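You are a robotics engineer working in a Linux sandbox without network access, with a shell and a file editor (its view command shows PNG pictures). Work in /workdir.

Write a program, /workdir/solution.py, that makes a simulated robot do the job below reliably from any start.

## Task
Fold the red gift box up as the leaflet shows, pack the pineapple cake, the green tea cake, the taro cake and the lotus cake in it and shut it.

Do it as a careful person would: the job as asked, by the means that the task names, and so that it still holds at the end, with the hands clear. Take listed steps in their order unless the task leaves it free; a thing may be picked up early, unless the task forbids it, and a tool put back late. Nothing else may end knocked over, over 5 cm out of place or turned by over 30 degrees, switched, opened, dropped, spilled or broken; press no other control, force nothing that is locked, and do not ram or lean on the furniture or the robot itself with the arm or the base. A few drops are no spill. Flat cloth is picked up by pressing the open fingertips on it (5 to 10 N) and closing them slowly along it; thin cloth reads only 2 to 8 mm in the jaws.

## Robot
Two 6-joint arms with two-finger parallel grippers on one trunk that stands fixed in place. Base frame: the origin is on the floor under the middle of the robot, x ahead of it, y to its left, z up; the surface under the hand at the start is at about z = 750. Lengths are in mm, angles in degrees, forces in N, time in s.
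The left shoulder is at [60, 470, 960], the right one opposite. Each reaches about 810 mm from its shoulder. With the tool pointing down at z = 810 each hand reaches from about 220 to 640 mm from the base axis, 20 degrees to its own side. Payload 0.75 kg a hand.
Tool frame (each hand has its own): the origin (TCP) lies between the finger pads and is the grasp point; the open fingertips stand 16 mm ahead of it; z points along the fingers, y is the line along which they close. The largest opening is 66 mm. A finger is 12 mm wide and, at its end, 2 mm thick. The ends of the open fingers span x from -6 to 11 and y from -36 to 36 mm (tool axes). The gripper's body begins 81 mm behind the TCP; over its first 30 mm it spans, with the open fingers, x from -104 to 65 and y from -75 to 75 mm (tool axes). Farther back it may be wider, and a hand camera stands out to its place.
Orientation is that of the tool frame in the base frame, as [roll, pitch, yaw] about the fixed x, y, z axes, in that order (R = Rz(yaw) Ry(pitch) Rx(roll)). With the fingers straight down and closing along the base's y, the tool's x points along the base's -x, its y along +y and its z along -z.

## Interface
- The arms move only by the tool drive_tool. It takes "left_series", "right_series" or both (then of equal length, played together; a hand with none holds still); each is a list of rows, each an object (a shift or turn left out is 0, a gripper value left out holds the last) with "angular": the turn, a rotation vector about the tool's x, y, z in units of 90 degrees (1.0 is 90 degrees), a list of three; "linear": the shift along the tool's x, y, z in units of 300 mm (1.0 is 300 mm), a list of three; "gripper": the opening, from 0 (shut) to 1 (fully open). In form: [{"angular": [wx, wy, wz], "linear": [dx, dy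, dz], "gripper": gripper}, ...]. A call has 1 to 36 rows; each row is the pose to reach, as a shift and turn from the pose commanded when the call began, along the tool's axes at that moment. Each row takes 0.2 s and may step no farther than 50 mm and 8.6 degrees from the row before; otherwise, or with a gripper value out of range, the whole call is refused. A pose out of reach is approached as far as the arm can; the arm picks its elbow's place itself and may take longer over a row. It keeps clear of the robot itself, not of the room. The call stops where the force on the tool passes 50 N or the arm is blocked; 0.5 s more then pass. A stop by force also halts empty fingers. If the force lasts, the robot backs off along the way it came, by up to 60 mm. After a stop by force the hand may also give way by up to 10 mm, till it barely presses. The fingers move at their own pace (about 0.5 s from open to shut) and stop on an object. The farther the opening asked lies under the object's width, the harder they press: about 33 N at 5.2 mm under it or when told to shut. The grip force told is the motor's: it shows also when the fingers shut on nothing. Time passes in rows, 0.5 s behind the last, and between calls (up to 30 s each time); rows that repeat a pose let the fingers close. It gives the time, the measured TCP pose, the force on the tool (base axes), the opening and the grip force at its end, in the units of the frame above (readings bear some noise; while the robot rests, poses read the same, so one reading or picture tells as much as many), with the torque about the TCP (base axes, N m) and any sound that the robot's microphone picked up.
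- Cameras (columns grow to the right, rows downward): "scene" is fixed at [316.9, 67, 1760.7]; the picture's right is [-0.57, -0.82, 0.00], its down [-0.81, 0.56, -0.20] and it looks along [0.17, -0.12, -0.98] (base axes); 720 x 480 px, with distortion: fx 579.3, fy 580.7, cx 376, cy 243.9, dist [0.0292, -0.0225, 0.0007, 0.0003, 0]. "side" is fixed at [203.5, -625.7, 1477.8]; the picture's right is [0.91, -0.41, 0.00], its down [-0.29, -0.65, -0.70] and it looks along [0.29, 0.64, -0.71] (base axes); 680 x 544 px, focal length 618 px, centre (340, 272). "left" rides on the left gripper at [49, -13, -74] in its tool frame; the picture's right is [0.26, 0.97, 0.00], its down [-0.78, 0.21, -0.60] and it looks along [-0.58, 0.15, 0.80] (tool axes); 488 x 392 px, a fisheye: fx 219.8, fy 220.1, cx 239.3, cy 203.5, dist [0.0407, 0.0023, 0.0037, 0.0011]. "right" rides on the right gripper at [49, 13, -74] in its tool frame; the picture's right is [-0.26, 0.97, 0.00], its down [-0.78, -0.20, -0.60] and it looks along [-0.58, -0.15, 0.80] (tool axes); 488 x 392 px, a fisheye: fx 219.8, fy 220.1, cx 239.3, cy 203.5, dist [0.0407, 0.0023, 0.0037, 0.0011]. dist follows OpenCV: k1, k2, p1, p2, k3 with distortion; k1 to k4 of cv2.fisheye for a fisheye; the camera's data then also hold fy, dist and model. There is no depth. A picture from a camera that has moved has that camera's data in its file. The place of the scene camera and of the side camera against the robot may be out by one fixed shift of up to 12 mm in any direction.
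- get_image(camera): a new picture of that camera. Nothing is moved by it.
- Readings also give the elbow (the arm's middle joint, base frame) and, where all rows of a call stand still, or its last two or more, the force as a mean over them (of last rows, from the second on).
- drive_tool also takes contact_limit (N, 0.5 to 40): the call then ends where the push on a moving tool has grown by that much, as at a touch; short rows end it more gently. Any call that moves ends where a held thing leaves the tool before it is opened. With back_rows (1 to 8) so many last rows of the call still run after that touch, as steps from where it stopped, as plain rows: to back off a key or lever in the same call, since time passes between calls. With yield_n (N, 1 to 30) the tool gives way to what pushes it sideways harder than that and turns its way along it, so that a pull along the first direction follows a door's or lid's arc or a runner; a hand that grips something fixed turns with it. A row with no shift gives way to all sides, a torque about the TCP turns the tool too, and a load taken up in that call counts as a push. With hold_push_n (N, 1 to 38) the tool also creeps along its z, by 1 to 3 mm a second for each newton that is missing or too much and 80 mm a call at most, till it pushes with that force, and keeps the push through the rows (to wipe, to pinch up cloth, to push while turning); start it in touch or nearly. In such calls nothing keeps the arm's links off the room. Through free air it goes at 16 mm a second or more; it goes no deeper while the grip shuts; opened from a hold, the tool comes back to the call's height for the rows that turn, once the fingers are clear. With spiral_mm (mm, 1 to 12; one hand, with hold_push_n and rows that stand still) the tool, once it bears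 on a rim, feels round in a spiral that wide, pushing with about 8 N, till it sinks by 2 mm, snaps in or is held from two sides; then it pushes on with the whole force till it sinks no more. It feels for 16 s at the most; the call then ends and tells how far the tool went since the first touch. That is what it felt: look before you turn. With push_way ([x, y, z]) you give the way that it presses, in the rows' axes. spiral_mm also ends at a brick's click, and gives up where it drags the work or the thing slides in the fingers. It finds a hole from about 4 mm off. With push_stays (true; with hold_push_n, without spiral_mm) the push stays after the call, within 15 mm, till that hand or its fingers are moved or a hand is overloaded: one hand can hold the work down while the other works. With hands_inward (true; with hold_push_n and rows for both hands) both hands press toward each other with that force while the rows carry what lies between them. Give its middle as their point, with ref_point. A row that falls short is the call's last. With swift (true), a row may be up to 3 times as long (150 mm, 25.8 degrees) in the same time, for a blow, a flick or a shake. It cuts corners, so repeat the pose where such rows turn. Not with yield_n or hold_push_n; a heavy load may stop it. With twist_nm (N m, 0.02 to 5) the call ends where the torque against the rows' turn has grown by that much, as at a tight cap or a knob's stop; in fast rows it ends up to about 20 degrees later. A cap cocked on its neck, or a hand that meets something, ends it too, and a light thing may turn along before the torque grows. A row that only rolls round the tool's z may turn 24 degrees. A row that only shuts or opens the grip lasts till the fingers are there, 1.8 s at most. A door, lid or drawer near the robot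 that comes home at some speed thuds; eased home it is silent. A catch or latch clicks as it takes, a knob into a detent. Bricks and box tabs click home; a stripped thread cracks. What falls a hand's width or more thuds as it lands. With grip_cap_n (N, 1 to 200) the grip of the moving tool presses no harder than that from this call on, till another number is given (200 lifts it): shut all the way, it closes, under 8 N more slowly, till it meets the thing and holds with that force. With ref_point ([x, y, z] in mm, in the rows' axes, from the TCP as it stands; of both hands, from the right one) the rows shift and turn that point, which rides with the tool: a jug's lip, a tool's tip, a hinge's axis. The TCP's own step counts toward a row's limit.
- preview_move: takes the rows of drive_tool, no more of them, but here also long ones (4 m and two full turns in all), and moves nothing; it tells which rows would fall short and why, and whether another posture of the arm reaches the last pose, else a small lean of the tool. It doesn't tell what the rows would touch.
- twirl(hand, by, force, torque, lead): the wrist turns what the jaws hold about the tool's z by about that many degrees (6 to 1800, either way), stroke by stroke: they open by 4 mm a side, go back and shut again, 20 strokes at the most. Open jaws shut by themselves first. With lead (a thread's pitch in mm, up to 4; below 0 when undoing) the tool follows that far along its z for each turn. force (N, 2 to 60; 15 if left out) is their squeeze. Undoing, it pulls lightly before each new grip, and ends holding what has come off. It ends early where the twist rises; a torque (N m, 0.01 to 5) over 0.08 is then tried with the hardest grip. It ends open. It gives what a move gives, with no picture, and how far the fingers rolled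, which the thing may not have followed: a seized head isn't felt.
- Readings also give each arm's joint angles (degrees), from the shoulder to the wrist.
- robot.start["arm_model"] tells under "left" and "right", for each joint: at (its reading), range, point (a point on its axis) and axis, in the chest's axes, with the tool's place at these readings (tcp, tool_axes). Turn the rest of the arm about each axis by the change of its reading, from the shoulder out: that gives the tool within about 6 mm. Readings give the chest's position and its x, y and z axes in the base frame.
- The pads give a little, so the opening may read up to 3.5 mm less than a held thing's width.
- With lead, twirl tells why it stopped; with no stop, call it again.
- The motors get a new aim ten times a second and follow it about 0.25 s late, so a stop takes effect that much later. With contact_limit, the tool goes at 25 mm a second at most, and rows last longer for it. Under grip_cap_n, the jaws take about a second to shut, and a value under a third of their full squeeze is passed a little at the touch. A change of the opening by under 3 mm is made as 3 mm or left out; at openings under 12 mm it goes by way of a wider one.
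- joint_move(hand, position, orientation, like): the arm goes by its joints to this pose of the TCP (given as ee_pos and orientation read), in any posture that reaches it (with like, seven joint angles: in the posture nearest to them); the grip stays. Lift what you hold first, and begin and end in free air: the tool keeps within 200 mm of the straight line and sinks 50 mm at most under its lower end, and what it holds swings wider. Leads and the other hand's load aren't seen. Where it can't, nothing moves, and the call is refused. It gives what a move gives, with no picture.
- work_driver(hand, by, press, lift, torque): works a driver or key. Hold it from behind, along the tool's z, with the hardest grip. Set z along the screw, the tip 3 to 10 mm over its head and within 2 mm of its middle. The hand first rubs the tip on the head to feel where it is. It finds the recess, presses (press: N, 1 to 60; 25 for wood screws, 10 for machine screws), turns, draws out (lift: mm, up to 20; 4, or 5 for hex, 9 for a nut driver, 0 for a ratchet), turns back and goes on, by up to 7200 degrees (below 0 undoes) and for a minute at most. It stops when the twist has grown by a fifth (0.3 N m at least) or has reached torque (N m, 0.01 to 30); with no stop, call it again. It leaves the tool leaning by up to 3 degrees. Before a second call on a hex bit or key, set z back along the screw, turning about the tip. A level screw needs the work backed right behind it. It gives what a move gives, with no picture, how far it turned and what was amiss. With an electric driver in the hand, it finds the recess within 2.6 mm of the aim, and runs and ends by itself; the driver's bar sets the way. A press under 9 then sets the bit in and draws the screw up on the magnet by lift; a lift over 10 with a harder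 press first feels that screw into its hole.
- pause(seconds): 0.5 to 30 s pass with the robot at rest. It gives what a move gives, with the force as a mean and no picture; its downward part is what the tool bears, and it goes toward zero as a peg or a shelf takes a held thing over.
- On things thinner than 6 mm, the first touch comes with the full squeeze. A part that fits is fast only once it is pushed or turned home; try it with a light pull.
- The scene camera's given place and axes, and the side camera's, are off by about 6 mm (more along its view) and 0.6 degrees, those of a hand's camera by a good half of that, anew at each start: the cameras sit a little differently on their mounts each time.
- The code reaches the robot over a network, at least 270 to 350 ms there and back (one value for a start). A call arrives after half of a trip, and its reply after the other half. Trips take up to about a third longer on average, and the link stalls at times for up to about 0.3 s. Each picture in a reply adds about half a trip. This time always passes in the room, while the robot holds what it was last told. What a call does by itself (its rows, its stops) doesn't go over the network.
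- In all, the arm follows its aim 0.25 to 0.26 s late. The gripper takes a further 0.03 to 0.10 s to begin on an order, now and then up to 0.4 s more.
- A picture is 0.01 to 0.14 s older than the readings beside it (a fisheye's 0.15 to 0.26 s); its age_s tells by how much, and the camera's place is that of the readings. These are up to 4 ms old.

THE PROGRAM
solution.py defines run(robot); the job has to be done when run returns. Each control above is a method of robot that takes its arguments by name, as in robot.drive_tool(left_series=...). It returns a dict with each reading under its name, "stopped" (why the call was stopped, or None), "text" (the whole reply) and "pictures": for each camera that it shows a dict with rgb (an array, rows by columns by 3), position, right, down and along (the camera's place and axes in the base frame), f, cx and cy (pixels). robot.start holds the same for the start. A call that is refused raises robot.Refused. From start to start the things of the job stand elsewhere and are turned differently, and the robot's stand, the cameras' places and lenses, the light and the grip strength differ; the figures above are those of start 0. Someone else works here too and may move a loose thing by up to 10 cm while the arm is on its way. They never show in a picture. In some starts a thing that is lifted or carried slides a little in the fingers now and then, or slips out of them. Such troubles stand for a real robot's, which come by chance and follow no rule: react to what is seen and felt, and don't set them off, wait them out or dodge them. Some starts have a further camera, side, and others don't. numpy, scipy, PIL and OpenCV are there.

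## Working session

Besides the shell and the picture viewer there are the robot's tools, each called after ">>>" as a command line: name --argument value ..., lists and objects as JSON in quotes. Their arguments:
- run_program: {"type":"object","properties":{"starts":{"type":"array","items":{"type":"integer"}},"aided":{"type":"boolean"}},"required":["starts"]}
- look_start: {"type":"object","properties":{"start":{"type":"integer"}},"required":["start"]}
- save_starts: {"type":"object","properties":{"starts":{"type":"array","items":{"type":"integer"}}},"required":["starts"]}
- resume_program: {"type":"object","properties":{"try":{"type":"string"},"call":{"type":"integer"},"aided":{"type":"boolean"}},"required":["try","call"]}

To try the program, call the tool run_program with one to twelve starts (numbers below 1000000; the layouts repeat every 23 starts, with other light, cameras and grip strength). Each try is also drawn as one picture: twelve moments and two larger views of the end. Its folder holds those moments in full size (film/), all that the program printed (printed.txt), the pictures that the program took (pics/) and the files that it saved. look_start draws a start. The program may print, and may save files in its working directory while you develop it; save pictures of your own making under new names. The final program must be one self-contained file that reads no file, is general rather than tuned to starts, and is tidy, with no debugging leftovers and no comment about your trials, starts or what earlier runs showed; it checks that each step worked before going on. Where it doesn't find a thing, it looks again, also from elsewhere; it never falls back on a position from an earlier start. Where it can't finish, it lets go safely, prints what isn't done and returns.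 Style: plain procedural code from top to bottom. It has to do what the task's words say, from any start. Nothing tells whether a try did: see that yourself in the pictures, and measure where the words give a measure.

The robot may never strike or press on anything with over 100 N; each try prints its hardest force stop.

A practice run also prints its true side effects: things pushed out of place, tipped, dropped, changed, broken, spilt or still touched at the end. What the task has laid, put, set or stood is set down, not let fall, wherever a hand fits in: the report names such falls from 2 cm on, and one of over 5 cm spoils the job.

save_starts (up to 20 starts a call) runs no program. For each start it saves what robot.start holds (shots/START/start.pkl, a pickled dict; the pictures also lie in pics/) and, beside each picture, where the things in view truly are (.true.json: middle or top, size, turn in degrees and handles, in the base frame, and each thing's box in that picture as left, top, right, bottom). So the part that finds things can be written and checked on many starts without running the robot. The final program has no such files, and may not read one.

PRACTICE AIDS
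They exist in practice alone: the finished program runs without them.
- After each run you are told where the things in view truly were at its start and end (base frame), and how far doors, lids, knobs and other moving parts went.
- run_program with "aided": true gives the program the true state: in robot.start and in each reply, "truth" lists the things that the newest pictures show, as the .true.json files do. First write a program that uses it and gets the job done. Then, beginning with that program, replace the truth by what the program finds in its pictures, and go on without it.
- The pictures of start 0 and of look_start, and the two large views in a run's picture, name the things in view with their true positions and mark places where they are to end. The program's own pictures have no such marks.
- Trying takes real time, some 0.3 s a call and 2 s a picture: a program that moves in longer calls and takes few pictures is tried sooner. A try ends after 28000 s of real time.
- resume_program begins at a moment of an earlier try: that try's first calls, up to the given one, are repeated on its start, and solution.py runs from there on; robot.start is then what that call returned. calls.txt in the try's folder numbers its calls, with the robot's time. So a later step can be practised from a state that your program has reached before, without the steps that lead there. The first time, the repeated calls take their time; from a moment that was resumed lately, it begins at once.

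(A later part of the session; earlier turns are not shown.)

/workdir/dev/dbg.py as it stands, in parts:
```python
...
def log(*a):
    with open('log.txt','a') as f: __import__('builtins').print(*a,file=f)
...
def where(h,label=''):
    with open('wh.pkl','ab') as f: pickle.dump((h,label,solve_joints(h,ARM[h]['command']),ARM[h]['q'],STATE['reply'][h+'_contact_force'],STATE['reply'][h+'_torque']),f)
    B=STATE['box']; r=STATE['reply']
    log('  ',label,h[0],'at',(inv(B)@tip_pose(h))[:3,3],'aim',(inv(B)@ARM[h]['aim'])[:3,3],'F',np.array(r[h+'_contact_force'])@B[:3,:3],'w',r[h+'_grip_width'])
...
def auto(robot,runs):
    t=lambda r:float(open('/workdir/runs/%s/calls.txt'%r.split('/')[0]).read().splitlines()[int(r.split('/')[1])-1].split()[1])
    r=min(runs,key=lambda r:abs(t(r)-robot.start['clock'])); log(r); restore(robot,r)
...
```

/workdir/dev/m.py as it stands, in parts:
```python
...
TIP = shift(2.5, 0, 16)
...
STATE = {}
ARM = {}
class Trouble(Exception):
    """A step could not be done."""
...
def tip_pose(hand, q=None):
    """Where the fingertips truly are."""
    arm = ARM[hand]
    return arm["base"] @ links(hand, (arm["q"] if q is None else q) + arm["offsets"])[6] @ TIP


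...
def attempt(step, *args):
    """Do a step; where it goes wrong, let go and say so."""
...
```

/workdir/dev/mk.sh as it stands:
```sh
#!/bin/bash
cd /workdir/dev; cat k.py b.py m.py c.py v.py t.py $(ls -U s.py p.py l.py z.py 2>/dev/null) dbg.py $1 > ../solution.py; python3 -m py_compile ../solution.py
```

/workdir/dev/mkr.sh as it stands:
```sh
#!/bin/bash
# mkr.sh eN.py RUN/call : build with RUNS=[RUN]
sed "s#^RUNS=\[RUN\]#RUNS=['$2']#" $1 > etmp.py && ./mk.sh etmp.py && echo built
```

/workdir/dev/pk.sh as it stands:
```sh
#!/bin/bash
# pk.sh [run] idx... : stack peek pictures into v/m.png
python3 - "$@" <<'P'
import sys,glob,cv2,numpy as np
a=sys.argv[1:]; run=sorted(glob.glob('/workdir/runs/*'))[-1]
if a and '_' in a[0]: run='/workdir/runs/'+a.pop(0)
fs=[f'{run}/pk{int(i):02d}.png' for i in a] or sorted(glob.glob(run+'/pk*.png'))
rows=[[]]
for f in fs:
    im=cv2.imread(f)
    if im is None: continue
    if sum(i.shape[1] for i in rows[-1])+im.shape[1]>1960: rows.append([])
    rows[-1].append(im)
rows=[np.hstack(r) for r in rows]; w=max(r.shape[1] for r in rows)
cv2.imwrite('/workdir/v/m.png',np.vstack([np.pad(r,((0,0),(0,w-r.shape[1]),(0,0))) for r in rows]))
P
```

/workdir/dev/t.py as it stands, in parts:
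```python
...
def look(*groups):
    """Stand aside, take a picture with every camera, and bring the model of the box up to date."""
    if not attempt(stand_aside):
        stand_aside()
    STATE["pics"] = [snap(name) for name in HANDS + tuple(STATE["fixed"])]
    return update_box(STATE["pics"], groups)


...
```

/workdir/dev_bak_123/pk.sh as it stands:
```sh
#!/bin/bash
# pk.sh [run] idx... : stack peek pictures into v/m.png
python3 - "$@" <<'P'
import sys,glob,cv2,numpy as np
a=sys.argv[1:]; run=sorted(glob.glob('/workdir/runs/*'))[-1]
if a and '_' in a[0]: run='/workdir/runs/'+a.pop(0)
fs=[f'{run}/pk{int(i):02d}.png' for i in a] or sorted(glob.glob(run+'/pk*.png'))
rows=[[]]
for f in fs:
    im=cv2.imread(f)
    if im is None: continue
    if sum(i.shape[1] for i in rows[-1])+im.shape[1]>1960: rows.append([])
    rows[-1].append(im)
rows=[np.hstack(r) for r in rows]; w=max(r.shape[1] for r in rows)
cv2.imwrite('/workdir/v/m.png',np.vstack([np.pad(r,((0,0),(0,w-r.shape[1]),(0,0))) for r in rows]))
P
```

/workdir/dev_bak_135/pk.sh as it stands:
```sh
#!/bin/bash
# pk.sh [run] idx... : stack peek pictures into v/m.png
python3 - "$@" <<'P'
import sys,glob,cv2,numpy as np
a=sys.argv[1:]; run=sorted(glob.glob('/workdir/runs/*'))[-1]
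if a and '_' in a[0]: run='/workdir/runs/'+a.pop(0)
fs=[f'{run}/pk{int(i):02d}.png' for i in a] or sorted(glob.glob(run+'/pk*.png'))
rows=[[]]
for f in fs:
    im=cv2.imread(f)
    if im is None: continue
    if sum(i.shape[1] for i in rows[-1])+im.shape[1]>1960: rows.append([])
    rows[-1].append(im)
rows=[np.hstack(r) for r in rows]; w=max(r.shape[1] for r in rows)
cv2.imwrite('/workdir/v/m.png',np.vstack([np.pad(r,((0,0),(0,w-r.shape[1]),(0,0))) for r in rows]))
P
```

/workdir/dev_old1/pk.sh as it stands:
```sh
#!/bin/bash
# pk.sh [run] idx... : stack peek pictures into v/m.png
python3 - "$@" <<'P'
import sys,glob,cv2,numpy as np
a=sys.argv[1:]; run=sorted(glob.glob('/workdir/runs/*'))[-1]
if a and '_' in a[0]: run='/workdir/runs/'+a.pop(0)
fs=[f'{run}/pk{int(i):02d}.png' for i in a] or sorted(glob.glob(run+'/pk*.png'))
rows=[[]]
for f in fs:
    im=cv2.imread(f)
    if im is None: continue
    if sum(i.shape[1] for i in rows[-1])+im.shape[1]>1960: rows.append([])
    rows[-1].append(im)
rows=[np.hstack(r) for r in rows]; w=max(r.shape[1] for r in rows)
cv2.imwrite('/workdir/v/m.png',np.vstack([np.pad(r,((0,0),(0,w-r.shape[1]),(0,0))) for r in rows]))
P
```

```bash
cd /workdir/dev; ls ../runs/194_start1074/pk*.png | tail -9 | head -3; ./pk.sh 194_start1074 $(ls ../runs/194_start1074/pk*.png | tail -9 | head -1 | sed -E 's/.*pk([0-9]+).png/\1/')
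cat > e76.py <<'E'
def main(robot):
    auto(robot,RUNS); global send; s0=send
    def send(c,**o):
        if 'contact_limit' not in o: 
            s0(c,**o); [where(h,'pre') for h in c]; return
        n=max(map(len,c.values())); log('rows',n,*[np.degrees(ARM[h]['q']).round() for h in c])
        for i in range(0,n,2):
            s0({h:r[i:i+2] for h,r in c.items()})
            log(i,*['%s at %s lag %s F %s'%(h[0],tip_pose(h)[:3,3].round(),(tip_pose(h)-ARM[h]['base']@c[h][min(i+1,n-1)][0]@TIP)[:3,3].round(),np.round(STATE['reply'][h+'_contact_force'])) for h in c])
            if max(np.linalg.norm(STATE['reply'][h+'_contact_force']) for h in c)>42: raise Trouble('force')
    attempt(drag_blank,STATE['bench']); send=s0; look()
RUNS=[RUN]
E
./mkr.sh e76.py 194_start1064/109
```

```text
../runs/194_start1074/pk25.png
../runs/194_start1074/pk26.png
../runs/194_start1074/pk27.png
built
```

View /workdir/v/m.png

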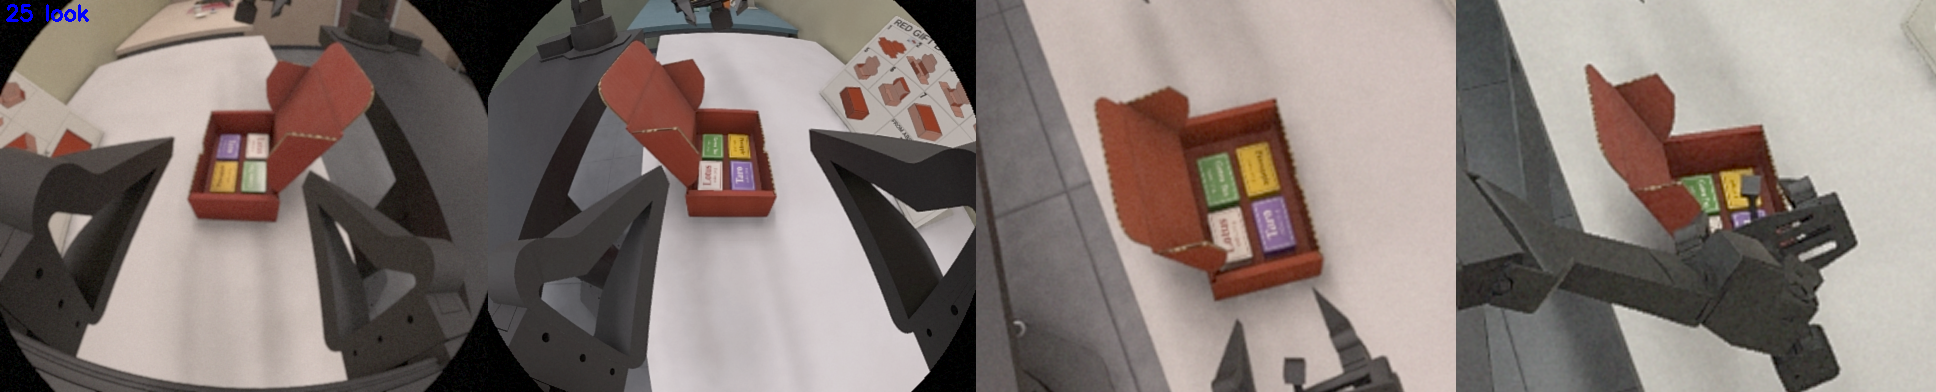

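>>> resume_program --try "194_start1064" --call 109

```text
start 1064: the program ran to its end; ended at 237 s after 21 calls; force stops 0; side effects: none; picture: runs/195_start1064/film.png
truly, at the start (base frame, mm): red gift box middle [400.0, -163.0, 755.0], turned -56.0 degrees; pineapple cake middle [513.0, 206.0, 764.0], turned 11.0 degrees; red gift box inside top [403.0, -161.0, 756.0], turned -56.0 degrees; green tea cake middle [588.0, 127.0, 764.0], turned -1.0 degrees; taro cake middle [369.0, -386.0, 764.0], turned -53.0 degrees; lotus cake middle [606.0, -351.0, 764.0], turned 29.0 degrees; red gift box right front ear middle [395.0, -297.0, 755.0], turned to -0.0 degrees (shut 90.0, open 0.0); red gift box right outer wall middle [464.0, -258.0, 755.0], turned to -0.0 degrees (shut 90.0, open 0.0); red gift box right wall top middle [481.0, -283.0, 755.0], turned to 0.0 degrees (shut 90.0, open 0.0); red gift box front wall middle [333.0, -208.0, 755.0], turned to 0.0 degrees (shut 90.0, open 0.0); red gift box right inner wall middle [497.0, -307.0, 755.0], turned to 0.0 degrees (shut 90.0, open 0.0); red gift box left inner wall middle [302.0, -19.0, 755.0], turned to 0.0 degrees (shut 90.0, open 0.0); red gift box left wall top middle [318.0, -43.0, 755.0], turned to 0.0 degrees (shut 90.0, open 0.0); red gift box left back ear middle [404.0, -29.0, 755.0], turned to 0.0 degrees (shut 90.0, open 0.0); red gift box left outer wall middle [335.0, -68.0, 755.0], turned to -0.0 degrees (shut 90.0, open 0.0); red gift box left lid wing middle [479.0, 6.0, 755.0], turned to 0.0 degrees (shut 90.0, open 0.0)
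truly, at the end (base frame, mm): red gift box middle [400.0, -163.0, 755.0], turned -56.0 degrees; pineapple cake middle [336.0, 400.0, 764.0], turned 10.0 degrees; red gift box inside top [403.0, -161.0, 757.0], turned -56.0 degrees; green tea cake middle [475.0, 340.0, 764.0], turned 29.0 degrees; taro cake middle [340.0, -415.0, 764.0], turned -53.0 degrees; lotus cake middle [606.0, -351.0, 764.0], turned 29.0 degrees; red gift box right front ear middle [395.0, -297.0, 755.0], turned to 0.0 degrees (shut 90.0, open 0.0); red gift box left back ear middle [404.0, -29.0, 755.0], turned to 0.0 degrees (shut 90.0, open 0.0); red gift box left wall top middle [318.0, -43.0, 755.0], turned to -0.0 degrees (shut 90.0, open 0.0); red gift box left inner wall middle [302.0, -19.0, 755.0], turned to -0.0 degrees (shut 90.0, open 0.0); red gift box left outer wall middle [335.0, -68.0, 755.0], turned to -0.0 degrees (shut 90.0, open 0.0); red gift box left lid wing middle [478.0, 7.0, 755.0], turned to -0.0 degrees (shut 90.0, open 0.0); red gift box right wall top middle [481.0, -283.0, 755.0], turned to -0.0 degrees (shut 90.0, open 0.0); red gift box right outer wall middle [464.0, -258.0, 755.0], turned to 0.0 degrees (shut 90.0, open 0.0); red gift box right inner wall middle [498.0, -307.0, 755.0], turned to -0.0 degrees (shut 90.0, open 0.0); red gift box front wall middle [333.0, -208.0, 755.0], turned to 0.0 degrees (shut 90.0, open 0.0)
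truly, parts that move: red gift box right front ear turns from 90 (shut) to 0 (open) degrees: -0 at the start, -0 to -0 on the way, 0 at the end; red gift box right outer wall turns from 90 (shut) to 0 (open) degrees: -0 at the start, -0 to -0 on the way, 0 at the end; red gift box right wall top turns from 90 (shut) to 0 (open) degrees: 0 at the start, 0 to 0 on the way, -0 at the end; red gift box front wall turns from 90 (shut) to 0 (open) degrees: 0 at the start, 0 to 0 on the way, 0 at the end; red gift box right inner wall turns from 90 (shut) to 0 (open) degrees: 0 at the start, 0 to 0 on the way, -0 at the end; red gift box left inner wall turns from 90 (shut) to 0 (open) degrees: 0 at the start, 0 to 0 on the way, -0 at the end; red gift box left wall top turns from 90 (shut) to 0 (open) degrees: 0 at the start, 0 to 0 on the way, -0 at the end; red gift box left back ear turns from 90 (shut) to 0 (open) degrees: 0 at the start, 0 to 0 on the way, 0 at the end
```

```bash
cd /workdir/dev; cut -c1-200 ../runs/195*/log.txt
```

```text
194_start1064/109
>> 109 drag_blank
   pre l at [-99.5 175.   46.4] aim [-100.  175.   44.] F [-9.3 -2.4  1.5] w 0.0
   pre r at [ 65.6 -80.6  43.2] aim [ 66. -80.  44.] F [-0.7 -3.6  1.7] w 0.0
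   pre l at [-100.8  175.2    3.5] aim [-100.  175.    4.] F [3.7 0.5 8.5] w 0.0
   pre r at [ 63.9 -82.5   3.7] aim [ 66. -80.   4.] F [ 0.5 -5.9 15.7] w 0.0
rows 18 [42. 62. 45. 16. 62. 32.] [ 22.  24. 122.  40.  33.  -5.]
0 l at [470.  42. 754.] lag [  2.  -1. -12.] F [ 8. -7. -1.] r at [ 372. -264.  757.] lag [-13. -16.  -3.] F [-26. -22.  33.]
TROUBLE force ['drag_blank:817', 'send:2011']
#0 trouble:  | box None
   pre l at [-137.3  169.4    1.9] aim [-135.3  170.2    2.7] F [ 3.2  1.2 -3.1] w 0.0
   pre r at [ 63.3 -81.1   7.1] aim [ 63.8 -82.    5.7] F [-0.6  1.  -4.1] w 0.0
   pre l at [-154.4  183.1   93.3] aim [-153.9  183.7   94.2] F [ 6.   2.  -2.4] w 0.0
   pre r at [ 84.  -92.9  98.2] aim [ 84.5 -92.5  97.1] F [ 0.  -0.9 -3.5] w 0.0
   pre l at [-456.9  336.5  296.1] aim [-457.2  336.7  299.2] F [ 3.3  2.9 -0.3] w 65.8
   pre r at [ 216.1 -117.6  292.7] aim [ 215.8 -116.8  298.8] F [ 0.3  0.1 -2.5] w 65.8
look 0.85 (0s) box [ 404.5 -165.1  753.2] -56.0 moved [-0.1  0.4  0.1] 
#1 look:  | box None
CHECKPOINT end call 130
```

```bash
cd /workdir/dev && cat z.py && cat t.py
```

```text
# ---------------------------------------------------------------- the job

def find_blank():
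    for _ in range(3):
        STATE["box"] = max((search_blank(snap(name), 750) for name in STATE["fixed"]), key=FIRST)[1]
        STATE.update(views=[], places=[])
        good = survey()
        if min(good[hand] for hand in HANDS) >= 4:
            return
    raise Trouble("the flat box isn't found")


def clear_bench():
    """Choose the place to work at, and set the cakes that lie in the way aside."""
    find_table(find_cakes(TINTS))
    STATE["nearest"] = next((x for x in range(362, 450, 5) if on_table((x, 0), 65)), 450)
    x = max(STATE["nearest"], min((STATE["box"] @ MIDDLE)[0, 3] - 25, 405))
    lid = np.sign(STATE["box"][1, 1])
    STATE["bench"] = level(x, -30 * lid, STATE["box"][2, 3], np.pi * (lid < 0))
    for _ in range(10):
        names = [name for name, (top, _) in STATE["cakes"].items() if clearance(top[:2, 3]) < 0]
        if not names:
            return
        name = min(names, key=lambda name: STATE["cakes"][name][0][0, 3])
        if not attempt(park, name):
            find_cakes([name])
    raise Trouble("the cakes can't be moved out of the way")


def away(goal):
    """How far the box is from a pose."""
    return np.linalg.norm(untwist(inv(goal) @ STATE["box"]) * [1, 1, 1, 200, 200, 200])


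def place_blank():
    """Drag the blank to the bench, or a little nearer; where the fingertips slip on it, push it by its edge."""
    step, fallback, goal = drag_blank, push_blank, STATE["bench"]
    look()
    for limit in np.interp(range(18), [7, 17], [34, 70]):
        before = STATE["box"]
        if away(shift(np.clip(before[0, 3], STATE["nearest"], goal[0, 3]) - goal[0, 3], 0, 0) @ goal) < limit:
            return
        done = attempt(step, goal)
        expected = away(before)
        look()
        if not done or away(before) < 0.35 * expected:
            step, fallback = fallback, step
    raise Trouble("the flat box doesn't slide into place")


def raise_wall(name):
    s = np.sign(STATE["box"][1, 1])
    behind, before = HANDS[::int(s)]
    for _ in range(7):
        folds = STATE["folds"]
        if folds[name] > 63:
            return
        if folds["back"] + folds["lid"] < 15:
            attempt(raise_lid, behind)
            look("back lid", "tuck")
        elif name == "front":
            attempt(lift_front_wall if folds["front"] < 15 else press_front_wall, before, s)
            look("front", "fear+", "fear-", "lid")
        else:
            attempt(press_back_wall, behind, s)
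            look("back lid", "tuck", "bear+", "bear-")
    raise Trouble("the %s wall doesn't stay up" % name)


def face_box():
    for limit in (17, 22, 26, 30):
        if away(folding_place()) < limit:
            return
        attempt(turn_box, folding_place())
        look()
    raise Trouble("the box doesn't turn")


def work_ears(hand, names):
    hold(other(hand), -32 * SIDE[hand], 0)
    for name in names:
        fold_ear(hand, name)
    let_go(other(hand))


def fold_ears(hand, n):
    for _ in range(4):
        names = [name for name in ("fear" + n, "bear" + n) if STATE["folds"][name] < 70]
        if not names:
            return
        face_box()
        attempt(work_ears, hand, names)
        look("front", "back", *names)
    raise Trouble("the ears don't stay in")


def work_side(hand, n):
    holder, far = other(hand), "+-"[n == "+"]
    angles = [STATE["folds"][name + n] for name in ("outer", "top", "inner")]
    if angles[0] < 25:
        hold(holder, -32 * SIDE[hand], 0)
        if sum(angles) < 12:
            pry(hand, crease("inner" + n) @ shift(-3, 0, 0), 54.2, 76)
        elif sum(angles) < 28:
            raise_side(hand, n)
        else:
            lift_side(hand, n)
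        let_go(holder)
    elif STATE["folds"]["outer" + far] > 80:
        hold(holder, -38 * SIDE[hand], -18, 20)
        roll_side(hand, n)
        step_back(holder)
        latch_side(hand, n)
    else:
        straight_up = angles[1] + angles[2] < 65
        if straight_up:
            square_walls(hand, n)
        roll_side(hand, n, held=straight_up)
        latch_side(hand, n)


def fold_side(hand, n):
    """Work on a side till it has clicked and stays upright, or has stayed upright twice; one that isn't caught springs back."""
    names, stood = [name + n for name in ("outer", "top", "inner", "fear", "bear")], False
    for _ in range(9):
        for worker, m in zip(HANDS, "+-"):
            if STATE["folds"]["outer" + m] < 25:
                fold_ears(worker, m)
        face_box()
        STATE["heard"] = []
        attempt(work_side, hand, n)
        if not STATE["heard"]:
            STATE["folds"]["top" + n] = min(35, STATE["folds"]["top" + n])
        look("outer%s inner%s" % (n, n), "front", "back")
        stands = STATE["folds"]["outer" + n] > 68
        if stands and (STATE["heard"] or stood):
            STATE["folds"].update(dict.fromkeys(names, 90))
            STATE["loose"] -= set(names)
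            return
        stood = stands
    raise Trouble("a side wall doesn't click in")


def pack_cakes():
    look()
    names = sorted(TINTS, key=lambda name: STATE["cakes"][name][0][1, 3])
    for name, (u, v) in zip(names, ((-30, -17), (-30, 25), (30, -17), (30, 25))):
        for _ in range(4):
            attempt(pack, name, u, v)
            if packed(u, v):
                break
            find_cakes([name])
        else:
            raise Trouble("the %s cake isn't packed" % name)


def fold_flaps():
    goal = level(max(430, STATE["bench"][0, 3]), 25, STATE["box"][2, 3], np.pi / 2)
    for _ in range(10):
        folds = STATE["folds"]
        wings = [(hand, name) for hand, name in zip(HANDS, ("wing+", "wing-")) if folds[name] < 72]
        if away(goal) > 19:
            attempt(bring, goal)
            look()
        elif wings and folds["tuck"] < 25:
            attempt(work_wing, *wings[0])
            look("lid", wings[0][1])
        elif folds["tuck"] < 35:
            attempt(work_tuck)
            look("lid tuck")
        else:
            return
    raise Trouble("the lid's flaps don't stay folded")


def shut_lid():
    for fold in (110, 114, 118, 122):
        fold_flaps()
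        pressed = attempt(work_lid, fold)
        look("lid tuck")
        if pressed and STATE["folds"]["lid"] > 81:
            return
    raise Trouble("the lid doesn't stay shut")


def run(robot):
    job = [("find the flat box", find_blank), ("find the cakes and make room", clear_bench), ("bring the flat box to hand", place_blank),
           ("raise the front wall", raise_wall, "front"), ("raise the back wall", raise_wall, "back"),
           ("turn the left ears in", fold_ears, "left", "+"), ("turn the right ears in", fold_ears, "right", "-"),
           ("roll the left side wall in", fold_side, "left", "+"), ("roll the right side wall in", fold_side, "right", "-"),
           ("press the side walls home", press_tops), ("pack the cakes", pack_cakes), ("shut the lid", shut_lid)]
    begin(robot)
    while job and attempt(*job[0][1:]):
        job.pop(0)
    if job:
        print("Not done: %s." % "; ".join(map(FIRST, job)))
    else:
        print("The box is folded, packed and shut.")


# ---------------------------------------------------------------- placing the hands

UP, AHEAD = np.array([0, 0, 1.0]), np.array([1.0, 0, 0])


def axes(z, x):
    z = unit(z)
    y = unit(np.cross(z, x))
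    return np.c_[np.cross(y, z), y, z]


def tool(p, z, x):
    return STATE["box"] @ pose(axes(z, x), p)


HAND_CORNERS = np.array([(x, s * y, z) for s in (1, -1) for x, y, z in
                         ((-30, 75, -97), (22, 75, -97), (-107, 22, -108), (-107, 22, -152), (63, 26, -85), (0, 36, 0))])


def reachable(hand, T):
    """Whether the arm gets there, with the hand clear of the robot's own platform."""
    corners = apply(T, HAND_CORNERS)
    if np.any((corners[:, 0] < 224) & (corners[:, 2] < 860)):
        return False
    try:
        return joints_for(hand, T)[4] > np.radians(15)
    except Trouble:
        return False


def leaning(hand, p, least=20, trail=(0, 0, 0)):
    """A fingertip pose at p with the hand leaning to its own side, as little as the reach allows, and toward trail."""
    for tilt in range(least, 56, 5):
        for ahead in (0, 0.2, 0.4):
            T = pose(axes(np.subtract([ahead, -SIDE[hand] * np.tan(np.radians(tilt)), -1], trail), -AHEAD), p)
            if T[2, 2] < -0.67 and reachable(hand, shift(8, -8 * SIDE[hand], -5) @ T) and reachable(hand, shift(0, 0, 40) @ T):
                return T
    return None


def watching(hand):
    """A posture beside the box from which the hand's camera sees all of it."""
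    middle = STATE["box"][:3, 3]
    eye = np.array([middle[0] - 30, middle[1] + 230 * SIDE[hand], middle[2] + 270])
    view = axes(middle + [0, 0, 30] - eye, -SIDE[hand] * AHEAD)
    return joints_for(hand, pose(view, eye) @ turn(0, np.radians(-12)) @ inv(ARM[hand]["mount"]))


def stand_aside():
    rows = {hand: swing(hand, watching(hand), 66) for hand in HANDS}
    send({hand: rows[hand] + rows[hand][-1:] for hand in HANDS})
    for hand in HANDS:
        if ARM[hand]["guessed"]:
            jump(hand, watching(hand))


def look(*groups):
    """Stand aside, take a picture with every camera, and bring the model of the box up to date."""
    if not attempt(stand_aside):
        stand_aside()
    STATE["pics"] = [snap(name) for name in HANDS + tuple(STATE["fixed"])]
    return update_box(STATE["pics"], groups)


def find_table(pics):
    """Map how far each place lies inside the table's edge."""
    z = STATE["box"][2, 3]
    pale = sum(from_above(pic, np.float32(redness(pic)[1].min(2) > 0.6), z, 5.0) for pic in pics)
    plan = cv2.morphologyEx(np.uint8(pale > 1.5), cv2.MORPH_OPEN, np.ones((7, 7)))
    hull = cv2.fillConvexPoly(np.zeros_like(plan), cv2.convexHull(cv2.findNonZero(plan)), 1)
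    STATE["table"] = 5.0 * cv2.distanceTransform(hull, cv2.DIST_L2, 5)


def on_table(p, margin):
    return STATE["table"][np.clip(p[0] / 5, 0, 179).astype(int), np.clip(p[1] / 5 + 150, 0, 299).astype(int)] >= margin


def folding_place():
    """Where the box stands while its sides are folded: between the arms, with its lid toward the robot."""
    return level(max(407, STATE["bench"][0, 3]), 0, STATE["box"][2, 3], np.pi / 2)


MIDDLE = shift(0, 42, 0)


def drag_blank(goal):
    """Drag the flat blank toward a pose, with the fingertips of both hands pressed on it."""
    spots = [(u, v) for v, wide in ((-80, 110), (-30, 180), (30, 180), (80, 110), (130, 70), (175, 100), (235, 50))
             for u in np.linspace(-wide, wide, 1 + wide // 20)]
    start = STATE["box"] @ MIDDLE
    way = untwist(inv(start) @ goal @ MIDDLE)
    for share in (1, 0.7, 0.5, 0.35, 0.2):
        path = [start @ twist(way * share * t) @ inv(MIDDLE) for t in np.linspace(0, 1, 7)]
        tracks = [np.array([apply(T, [u, v, CARD + 1]) for T in path]) for u, v in spots]
        tracks = [P for P in tracks if all(295 < p[0] < max(goal[0, 3] + 160, start[0, 3] + 60) and on_table(p, 20) for p in P)]
        usable = [[P for P in tracks if all(leaning(hand, p) is not None for p in P)] for hand in HANDS]
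        pairs = [(np.min(P[:, 1] - Q[:, 1]), P, Q) for P in usable[0] for Q in usable[1]]
        apart, *pair = max(pairs, key=lambda pair: pair[0], default=[0])
        if apart > 170:
            break
    else:
        raise Trouble("the flat box can't be reached with both hands")
    poses = {hand: [leaning(hand, p) for p in P] for hand, P in zip(HANDS, pair)}
    send({hand: swing(hand, joints_for(hand, shift(0, 0, 40) @ poses[hand][0]), 0) for hand in HANDS})
    send({hand: route(hand, poses[hand][:1], 50) + route(hand, poses[hand][:1], force=-8 * UP) for hand in HANDS})
    send({hand: [(command_for(hand, blend(A, B, t), 2 * unit(B[:3, 3] - A[:3, 3]) - 8 * UP), 0)
                 for A, B in zip(poses[hand], poses[hand][1:]) for t in (0.33, 0.67, 1)] for hand in HANDS}, contact_limit=30)
    send({hand: route(hand, [poses[hand][-1]]) + route(hand, [shift(0, 0, 40) @ poses[hand][-1]]) for hand in HANDS})
    STATE["box"] = path[-1]


def make_pushes():
    """Strokes of a fingertip against the blank's edge: its track, and the shift and turn of the blank's middle.

    Places are complex numbers in the blank's own axes; each stroke has nine steps."""
    half = [(0 - 96j, 1j), (45 - 107j, 1j), (95 - 104j, 1j), (152 - 51j, 1j), (183 - 49j, 1j), (152 + 51j, -1j), (183 + 49j, -1j),
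            (0 + 258j, -1j), (38 + 258j, -1j), (135 - 72j, -1), (135 + 72j, -1), (200 - 33j, -1), (200, -1), (200 + 33j, -1),
            (120 + 171j, -1), (72 + 223j, -1)]
    pushes = []
    for point, inward in half + [(-np.conj(point), -np.conj(inward)) for point, inward in half]:
        for slant, length in itertools.product((-0.12, 0.01, 0.12), (20, 35, 55, 80, 110, 150)):
            lever, way = point - 42j - 4 * inward, inward * np.exp(1j * slant)
            spin = (np.conj(lever) * way).imag / 135 ** 2
            turns = np.exp(1j * spin * np.linspace(0, length, 9) / abs(way + 1j * spin * lever))
            shifts = way * (turns - 1) / (1j * spin)
            pushes.append([shifts + turns * lever - 9 * inward * (np.arange(9) == 0), shifts, turns])
    return np.transpose(pushes, (1, 0, 2))


PUSHES = make_pushes()
CORNERS = np.array([complex(u, v - 42) for outline in OUTLINES.values() for u, v in outline if np.hypot(u, v - 42) > 165])


def rate_pushes(place, facing, goal, farthest):
    """For each stroke from a pose of the blank: how far from the goal it ends, its hand, its track and its end."""
    track, middle, turns = place + facing * PUSHES[0], place + facing * PUSHES[1], facing * PUSHES[2]
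    aim = np.clip(middle[:, -1].real, STATE["nearest"], goal[0, 3]) + 1j * goal[1, 3]
    miss = np.hypot(np.abs(middle[:, -1] - aim), 200 * np.angle(turns[:, -1] / complex(*goal[:2, 0])))
    miss += 2 * np.maximum(0, STATE["nearest"] - middle[:, -1].real)
    free = on_table((track.real, track.imag), 15) & (track.real > 292) & (track.real < farthest + 150)
    free &= on_table((middle.real, middle.imag), np.linspace(15, 45, 9)) & (middle.real < farthest + 20)
    for top, _ in STATE["cakes"].values():
        cake = (complex(*top[:2, 3]) - middle[:, 2::2]) / turns[:, 2::2]
        free[:, 2::2] &= np.abs(cake[..., None] - CORNERS).min(2) > 45
        free &= np.abs(track - complex(*top[:2, 3])) > 60
    ease = []
    for hand in HANDS:
        ray = track - complex(60, 470 * SIDE[hand])
        outward = np.diff(np.abs(ray)) / np.abs(np.diff(ray))
        ease.append(np.minimum(0.6 - outward.max(1), (680 - np.abs(ray).max(1)) / 200))
    miss[~free.all(1) | (np.max(ease, 0) < 0)] = np.inf
    return miss, np.argmax(ease, 0), track, middle[:, -1], turns[:, -1]


def push_blank(goal):
    """Push the flat blank by its edge toward a pose, with the first of the few strokes that lead nearest.

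    The fingertips trail behind the hand, so that they don't wedge against the table."""
    start, goal = STATE["box"] @ MIDDLE, goal @ MIDDLE
    farthest = max(start[0, 3], goal[0, 3] + 25)
    miss, hands, tracks, places, facings = rate_pushes(complex(*start[:2, 3]), complex(*start[:2, 0]), goal, farthest)
    plans = beam = [(miss[i], i, places[i], facings[i]) for i in np.argsort(miss)[:max(1, np.isfinite(miss).sum())]]
    for toll in (14, 24, 32):
        longer = []
        for _, first, *end in beam:
            further, _, _, *ends = rate_pushes(*end, goal, farthest)
            longer += [(further[i] + toll, first, ends[0][i], ends[1][i]) for i in np.argsort(further)[:6]]
        beam = sorted(longer, key=FIRST)[:100]
        plans = plans + beam
    strokes = list(dict.fromkeys(plan[1] for plan in sorted(plans, key=lambda plan: plan[0] + 0.1 * miss[plan[1]])))
    for best, trail in itertools.product(strokes[:12], (0.4, 0.2, 0)):
        hand = HANDS[hands[best]]
        points = np.array([(p.real, p.imag, start[2, 3]) for p in tracks[best]])
        way = unit(points[-1] - points[0])
        poses = [leaning(hand, p, 0, trail * way) for p in points]
        if np.isfinite(miss[best]) and all(T is not None for T in poses):
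            break
    else:
        raise Trouble("the flat box is out of reach")
    poses = [shift(0, 0, 5 * abs(T[2, 0]) - 1) @ T for T in poses]
    send({hand: swing(hand, joints_for(hand, shift(0, 0, 40) @ poses[0]), 0), other(hand): swing(other(hand), HOME)})
    move(hand, poses[0], speed=40, force=-1.5 * UP)
    move(hand, *poses, speed=25, force=1.5 * (way - UP), contact_limit=20)
    move(hand, shift(0, 0, 40) @ poses[-1])
    STATE["box"] = level(places[best].real, places[best].imag, start[2, 3], np.angle(facings[best])) @ inv(MIDDLE)
```

```bash
cd /workdir/dev && cat l.py && cat v.py
```

```text
# ---------------------------------------------------------------- the lid

def lid_frame(panel, **folds):
    return STATE["box"] @ panel_frames({**STATE["folds"], **folds})[panel]


def astride(hand, frame, u, v, slant, off=0.0):
    """The fingertips on either side of a panel's plane, coming from the hand's own side."""
    s, a = SIDE[hand], np.radians(slant)
    return frame @ pose(axes([-s * np.cos(a), -np.sin(a), 0], [0, 45 - slant, 0]), [s * u, v, CARD / 2 + off])


def fold_wing(hand, name):
    """Lead a wing of the upright lid round its crease with one finger, while the other passes behind the lid."""
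    def at(angle, radius=32):
        a = np.radians(angle)
        x, off = radius * np.cos(a) + 3.5 * np.sin(a), radius * np.sin(a) - 2 * np.cos(a)
        grip = 42 if angle < 100 else off + np.interp(angle, [120, 150], [8, 2])
        return astride(hand, lid_frame("lid"), 77 + x, 170, 25, off - grip / 2), grip

    start, end = min(STATE["folds"][name], 70) - 28, 157
    go(hand, shift(0, 0, 40) @ at(start, 70)[0], 42)
    move(hand, at(start, 70)[0], at(start)[0])
    settle(hand, 2)
    angles = np.r_[np.linspace(start, end, 22), end, end, np.linspace(end, 88, 8)]
    send({hand: [(command_for(hand, at(a)[0], 3 * lid_frame(name, **{name: a})[:3, 2]), at(a)[1]) for a in angles]})
    move(hand, ARM[hand]["aim"] @ shift(0, 0, -70))
    STATE["folds"][name] = 90


def work_wing(hand, name):
    """One hand stands the lid upright and holds it across its flat tuck flap; the other folds its wing."""
    holder, rest = other(hand), STATE["folds"]["lid"]
    arc = [astride(holder, lid_frame("lid", lid=a), 5, 193, 78) for a in np.linspace(rest, 0, 6)]
    go(holder, arc[0] @ shift(0, 0, -110), 50)
    move(holder, arc[0])
    move(holder, grip=0)
    move(holder, *arc, speed=70, force=-10 * UP)
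    STATE["folds"]["lid"] = 0
    fold_wing(hand, name)
    STATE["folds"]["lid"] = max(rest, -28)
    move(holder, astride(holder, lid_frame("lid"), 5, 193, 78), speed=70, force=-3 * UP)
    move(holder, grip=50)
    move(holder, ARM[holder]["aim"] @ shift(0, 0, -110))


def hold_tray():
    wall = touching("right", [-85, 0, 57], 38)
    go("right", shift(0, -10, 25) @ wall, 0)
    settle("right")
    move("right", wall, speed=30)
    move("right", force=-17 * UP)


def work_tuck():
    """Take the tuck flap by its faces and turn it round its crease."""
    lid, tuck = STATE["folds"]["lid"], STATE["folds"]["tuck"]
    arc = [astride("left", lid_frame("tuck", lid=a, tuck=b), 0, 221, 68) for a, b in
           np.vstack([np.linspace((lid, tuck), (-48, 108), 10), np.linspace((-48, 108), (-30, 55), 5)])]
    hold_tray()
    go("left", arc[0] @ shift(0, 0, -90), 50)
    move("left", arc[0])
    settle("left", 2)
    move("left", grip=0)
    move("left", *arc, speed=70)
    move("left", grip=40)
    move("left", arc[-1] @ shift(0, 0, -70))
    let_go("right")
    STATE["folds"].update(lid=-30, tuck=50)


def lead_tuck(fold):
    """Draw the lid down with one fingertip on its tuck flap and then the other on its top, and lead the flap in behind the front wall.

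    The fingertips work close to the hand that holds the tray, so that the tray doesn't turn. The push is matched to the crease."""
    def at(lid, tuck, lean, off=0):
        R = turn(1, np.radians(lean))[:3, :3] @ axes([0, -0.58, -1], [0, -1, 0])
        p, across = apply(lid_frame("tuck", lid=lid, tuck=tuck), [-45, 242, -off]), -R[:, 1] * np.sign(R[0, 1])
        top = lid_frame("lid", lid=lid)
        grip = min(66, (top[:3, 3] - p) @ top[:3, 2] / (across @ top[:3, 2])) if lid > 53 else 66
        return pose(R, p + grip / 2 * across + 3 * UP), grip

    def play(*keys):
        rows = {hand: [] for hand in HANDS}
        for A, B in zip(keys, keys[1:]):
            for lid, tuck, lean, push, press in np.linspace(A, B, 4 + int(np.abs(np.subtract(B, A)).max() / 4))[1:]:
                T, grip = at(lid, tuck, lean)
                rows["left"].append((command_for("left", T, push * lid_frame("tuck", lid=lid, tuck=tuck)[:3, 2] - press * UP), grip))
                rows["right"].append((command_for("right", ARM["right"]["aim"], 0.7 * push * AHEAD - 17 * UP), 0))
        send(rows)

    start, push = (STATE["folds"]["lid"], STATE["folds"]["tuck"]), 4
    first = at(*start, 0, 14)[0]
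    go("left", shift(0, 0, 70) @ first, 66)
    move("left", first)
    settle("left")
    play((*start, 0, 0, 0), (min(start[0] + 35, 51), max(start[1], 62), 0, 0, 0), (53, 85, 6, 3, 1), (56, fold, 14, push, 2))
    for _ in range(4):
        lag = (tip_pose("left") - ARM["left"]["aim"])[0, 3]
        if lag > 1:
            push = min(9, push + 0.35 * lag)
            play(*2 * [(56, fold, 14, push, 2)])
    play((56, fold, 14, push, 2), (63, fold - 1, 15, push, 2), (70, 106, 16, push, 2), (75, 103, 14, 0, 4))


def work_lid(fold):
    """One hand holds the tray while the other tucks the lid in; then the first presses the lid down."""
    hold_tray()
    if STATE["folds"]["lid"] < 68:
        lead_tuck(fold)
    press_lid()


def press_lid():
    shut = touching("right", [-64, -10, 56], 38)
    move("right")
    move("right", shift(0, -26, 38) @ shut, shift(0, 0, 34) @ shut, shift(0, 0, 23) @ shut, speed=50)
    move("left", ARM["left"]["aim"] @ shift(0, 0, -90), speed=40)
    for z, highest in ((12, 23), (6, 17), (0, 6)):
        move("right", shift(0, 0, z) @ shut, speed=25, force=(z - 12) * UP)
        if (tip_pose("right") - shut)[2, 3] > highest:
            raise Trouble("the lid doesn't go down")
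    let_go("right")
    STATE["folds"].update(lid=90, tuck=90)


def votes(pic):
    """+1 where the picture shows red card, -1 where it shows the table, 0 elsewhere; at half size."""
    if "votes" not in pic:
        red, even = redness(pic)
        pic["votes"] = np.where(red > 0.22, 1, np.where(even[..., 1] > 0.5, -1, 0)).astype(np.float32)[::2, ::2]
    return pic["votes"]


OUTLINES = {name: np.vstack([np.linspace(a, b, 1 + int(np.linalg.norm(np.subtract(b, a)) / 30), endpoint=False)
                             for a, b in zip(panel[4], panel[4][1:] + panel[4][:1])]) for name, panel in PANELS.items()}


def overlap(pics, box, folds):
    """How well the model covers the red in the pictures, and no table."""
    frames = panel_frames(folds)
    points = np.vstack([apply(box @ frames[name], np.c_[P, np.full(len(P), CARD / 2)]) for name, P in OUTLINES.items()])
    cuts = np.cumsum([len(P) for P in OUTLINES.values()])[:-1]
    score = 0.0
    for pic in pics:
        mask = np.zeros(votes(pic).shape, np.uint8)
        for part in np.split(np.round(project(pic, apply(inv(pic["pose"]), points)) * 4).astype(np.int32), cuts):
            cv2.fillPoly(mask, [part], 1, shift=3)
        score += votes(pic)[mask > 0].sum() / max((votes(pic) > 0).sum(), 1000)
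    return score / len(pics)


def fit_edges(pics, box, folds, names):
    """Refine the box's place and the named folds on the card's outline."""
    folds = dict(folds)
    spread = np.r_[10, 10, 0.1, [8.0] * len(names)]
    for reach in (8, 5, 3):
        marks = []
        for pic in pics:
            panel, P, pixels, normals, _ = silhouette(pic, inv(pic["pose"]) @ box, folds)
            gap = find_edges(pic, pixels, normals, reach) if len(P) else np.zeros(0)
            seen = np.isfinite(gap)
            index = [list(PANELS).index(name) for name in panel[seen]]
            marks.append((pic, index, np.c_[P[seen], np.ones(seen.sum())], normals[seen], (pixels + normals * gap[:, None])[seen]))

        def misses(x):
            x = x * spread
            frames = np.array(list(panel_frames({**folds, **{n: folds[n] + d for n, d in zip(names, x[3:])}}).values()))
            return np.concatenate([np.sum((project(pic, np.einsum("nij,nj->ni", (inv(pic["pose"]) @ box @ level(x[0], x[1], 0, x[2]) @ frames)[index], P))
                                           - goal) * normals, 1) for pic, index, P, normals, goal in marks])

        x = np.zeros(len(spread))
        first = misses(x)
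        J = np.array([misses(step) - first for step in 1e-3 * np.eye(len(x))]).T / 1e-3
        for _ in range(6):
            weight = 1 / (1 + (4 * (first + J @ x) / reach) ** 2)
            firmness = 0.25 * J.T @ (J * weight[:, None]) + np.eye(len(x))
            x = -np.linalg.solve(firmness, 0.25 * J.T @ (weight * first))
        x = x * spread
        box = box @ level(x[0], x[1], 0, x[2])
        folds.update({n: folds[n] + d for n, d in zip(names, x[3:])})
    return box, folds


RANGES = {"front": (0, 108), "back": (0, 108), "lid": (-84, 96), "tuck": (-48, 108), "outer": (0, 96), "top": (0, 96),
          "inner": (0, 96), "fear": (-60, 108), "bear": (-60, 108), "wing": (-24, 108)}


def climb(pics, box, folds, step):
    """Shift and turn the model by steps for as long as it fits the better for it."""
    for _ in range(12):
        tries = [box] + [box @ level(x, y, 0, w / 150) for x, y, w in step * np.vstack([np.eye(3), -np.eye(3)])]
        best = np.argmax([overlap(pics, T, folds) for T in tries])
        if best == 0:
            break
        box = tries[best]
    return box


def fit_box(pics, box, groups):
    """Bring the model into line with the pictures; each group names folds that are searched for together."""
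    def search(names, ranges):
        old, trust = [folds[name] for name in names], [5e-4 if name == "tuck" else 2e-5 for name in names]
        best = max(itertools.product(*ranges),
                   key=lambda new: overlap(pics, box, {**folds, **dict(zip(names, new))}) - np.abs(np.subtract(new, old)) @ trust)
        folds.update(zip(names, best))

    folds = dict(STATE["folds"])
    for step in (12, 6, 3):
        for names in map(str.split, groups):
            if step > 3:
                search(names, [np.arange(*RANGES[name.strip("+-")], 6.0 * len(names)) for name in names])
            else:
                search(names[-1:], [np.arange(*RANGES[names[-1].strip("+-")], 4.0)])
            if step < 12:
                search(names, [folds[name] + np.arange(-6, 7, 3) for name in names])
        box = climb(pics, box, folds, step)
    box, folds = fit_edges(pics, box, folds, sorted(STATE["loose"]))
    return overlap(pics, box, folds), box, folds


def update_box(pics, groups):
    """Fit the box where it should be; if it fits poorly there, search for it all round."""
    STATE["loose"].update(*map(str.split, groups))
    fit = fit_box(pics, STATE["box"], groups)
    if fit[0] < 0.78:
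        folds = STATE["folds"]
        starts = [climb(pics, climb(pics, STATE["box"] @ turn(2, yaw), folds, 48), folds, 24) for yaw in np.radians(range(0, 360, 30))]
        starts.sort(key=lambda T: -overlap(pics, T, folds))
        elsewhere = max((fit_box(pics, T, groups) for T in starts[:3]), key=FIRST)
        if elsewhere[0] > fit[0] + 0.02:
            fit = elsewhere
    STATE["box"], STATE["folds"] = fit[1:]
    return fit[0]
```

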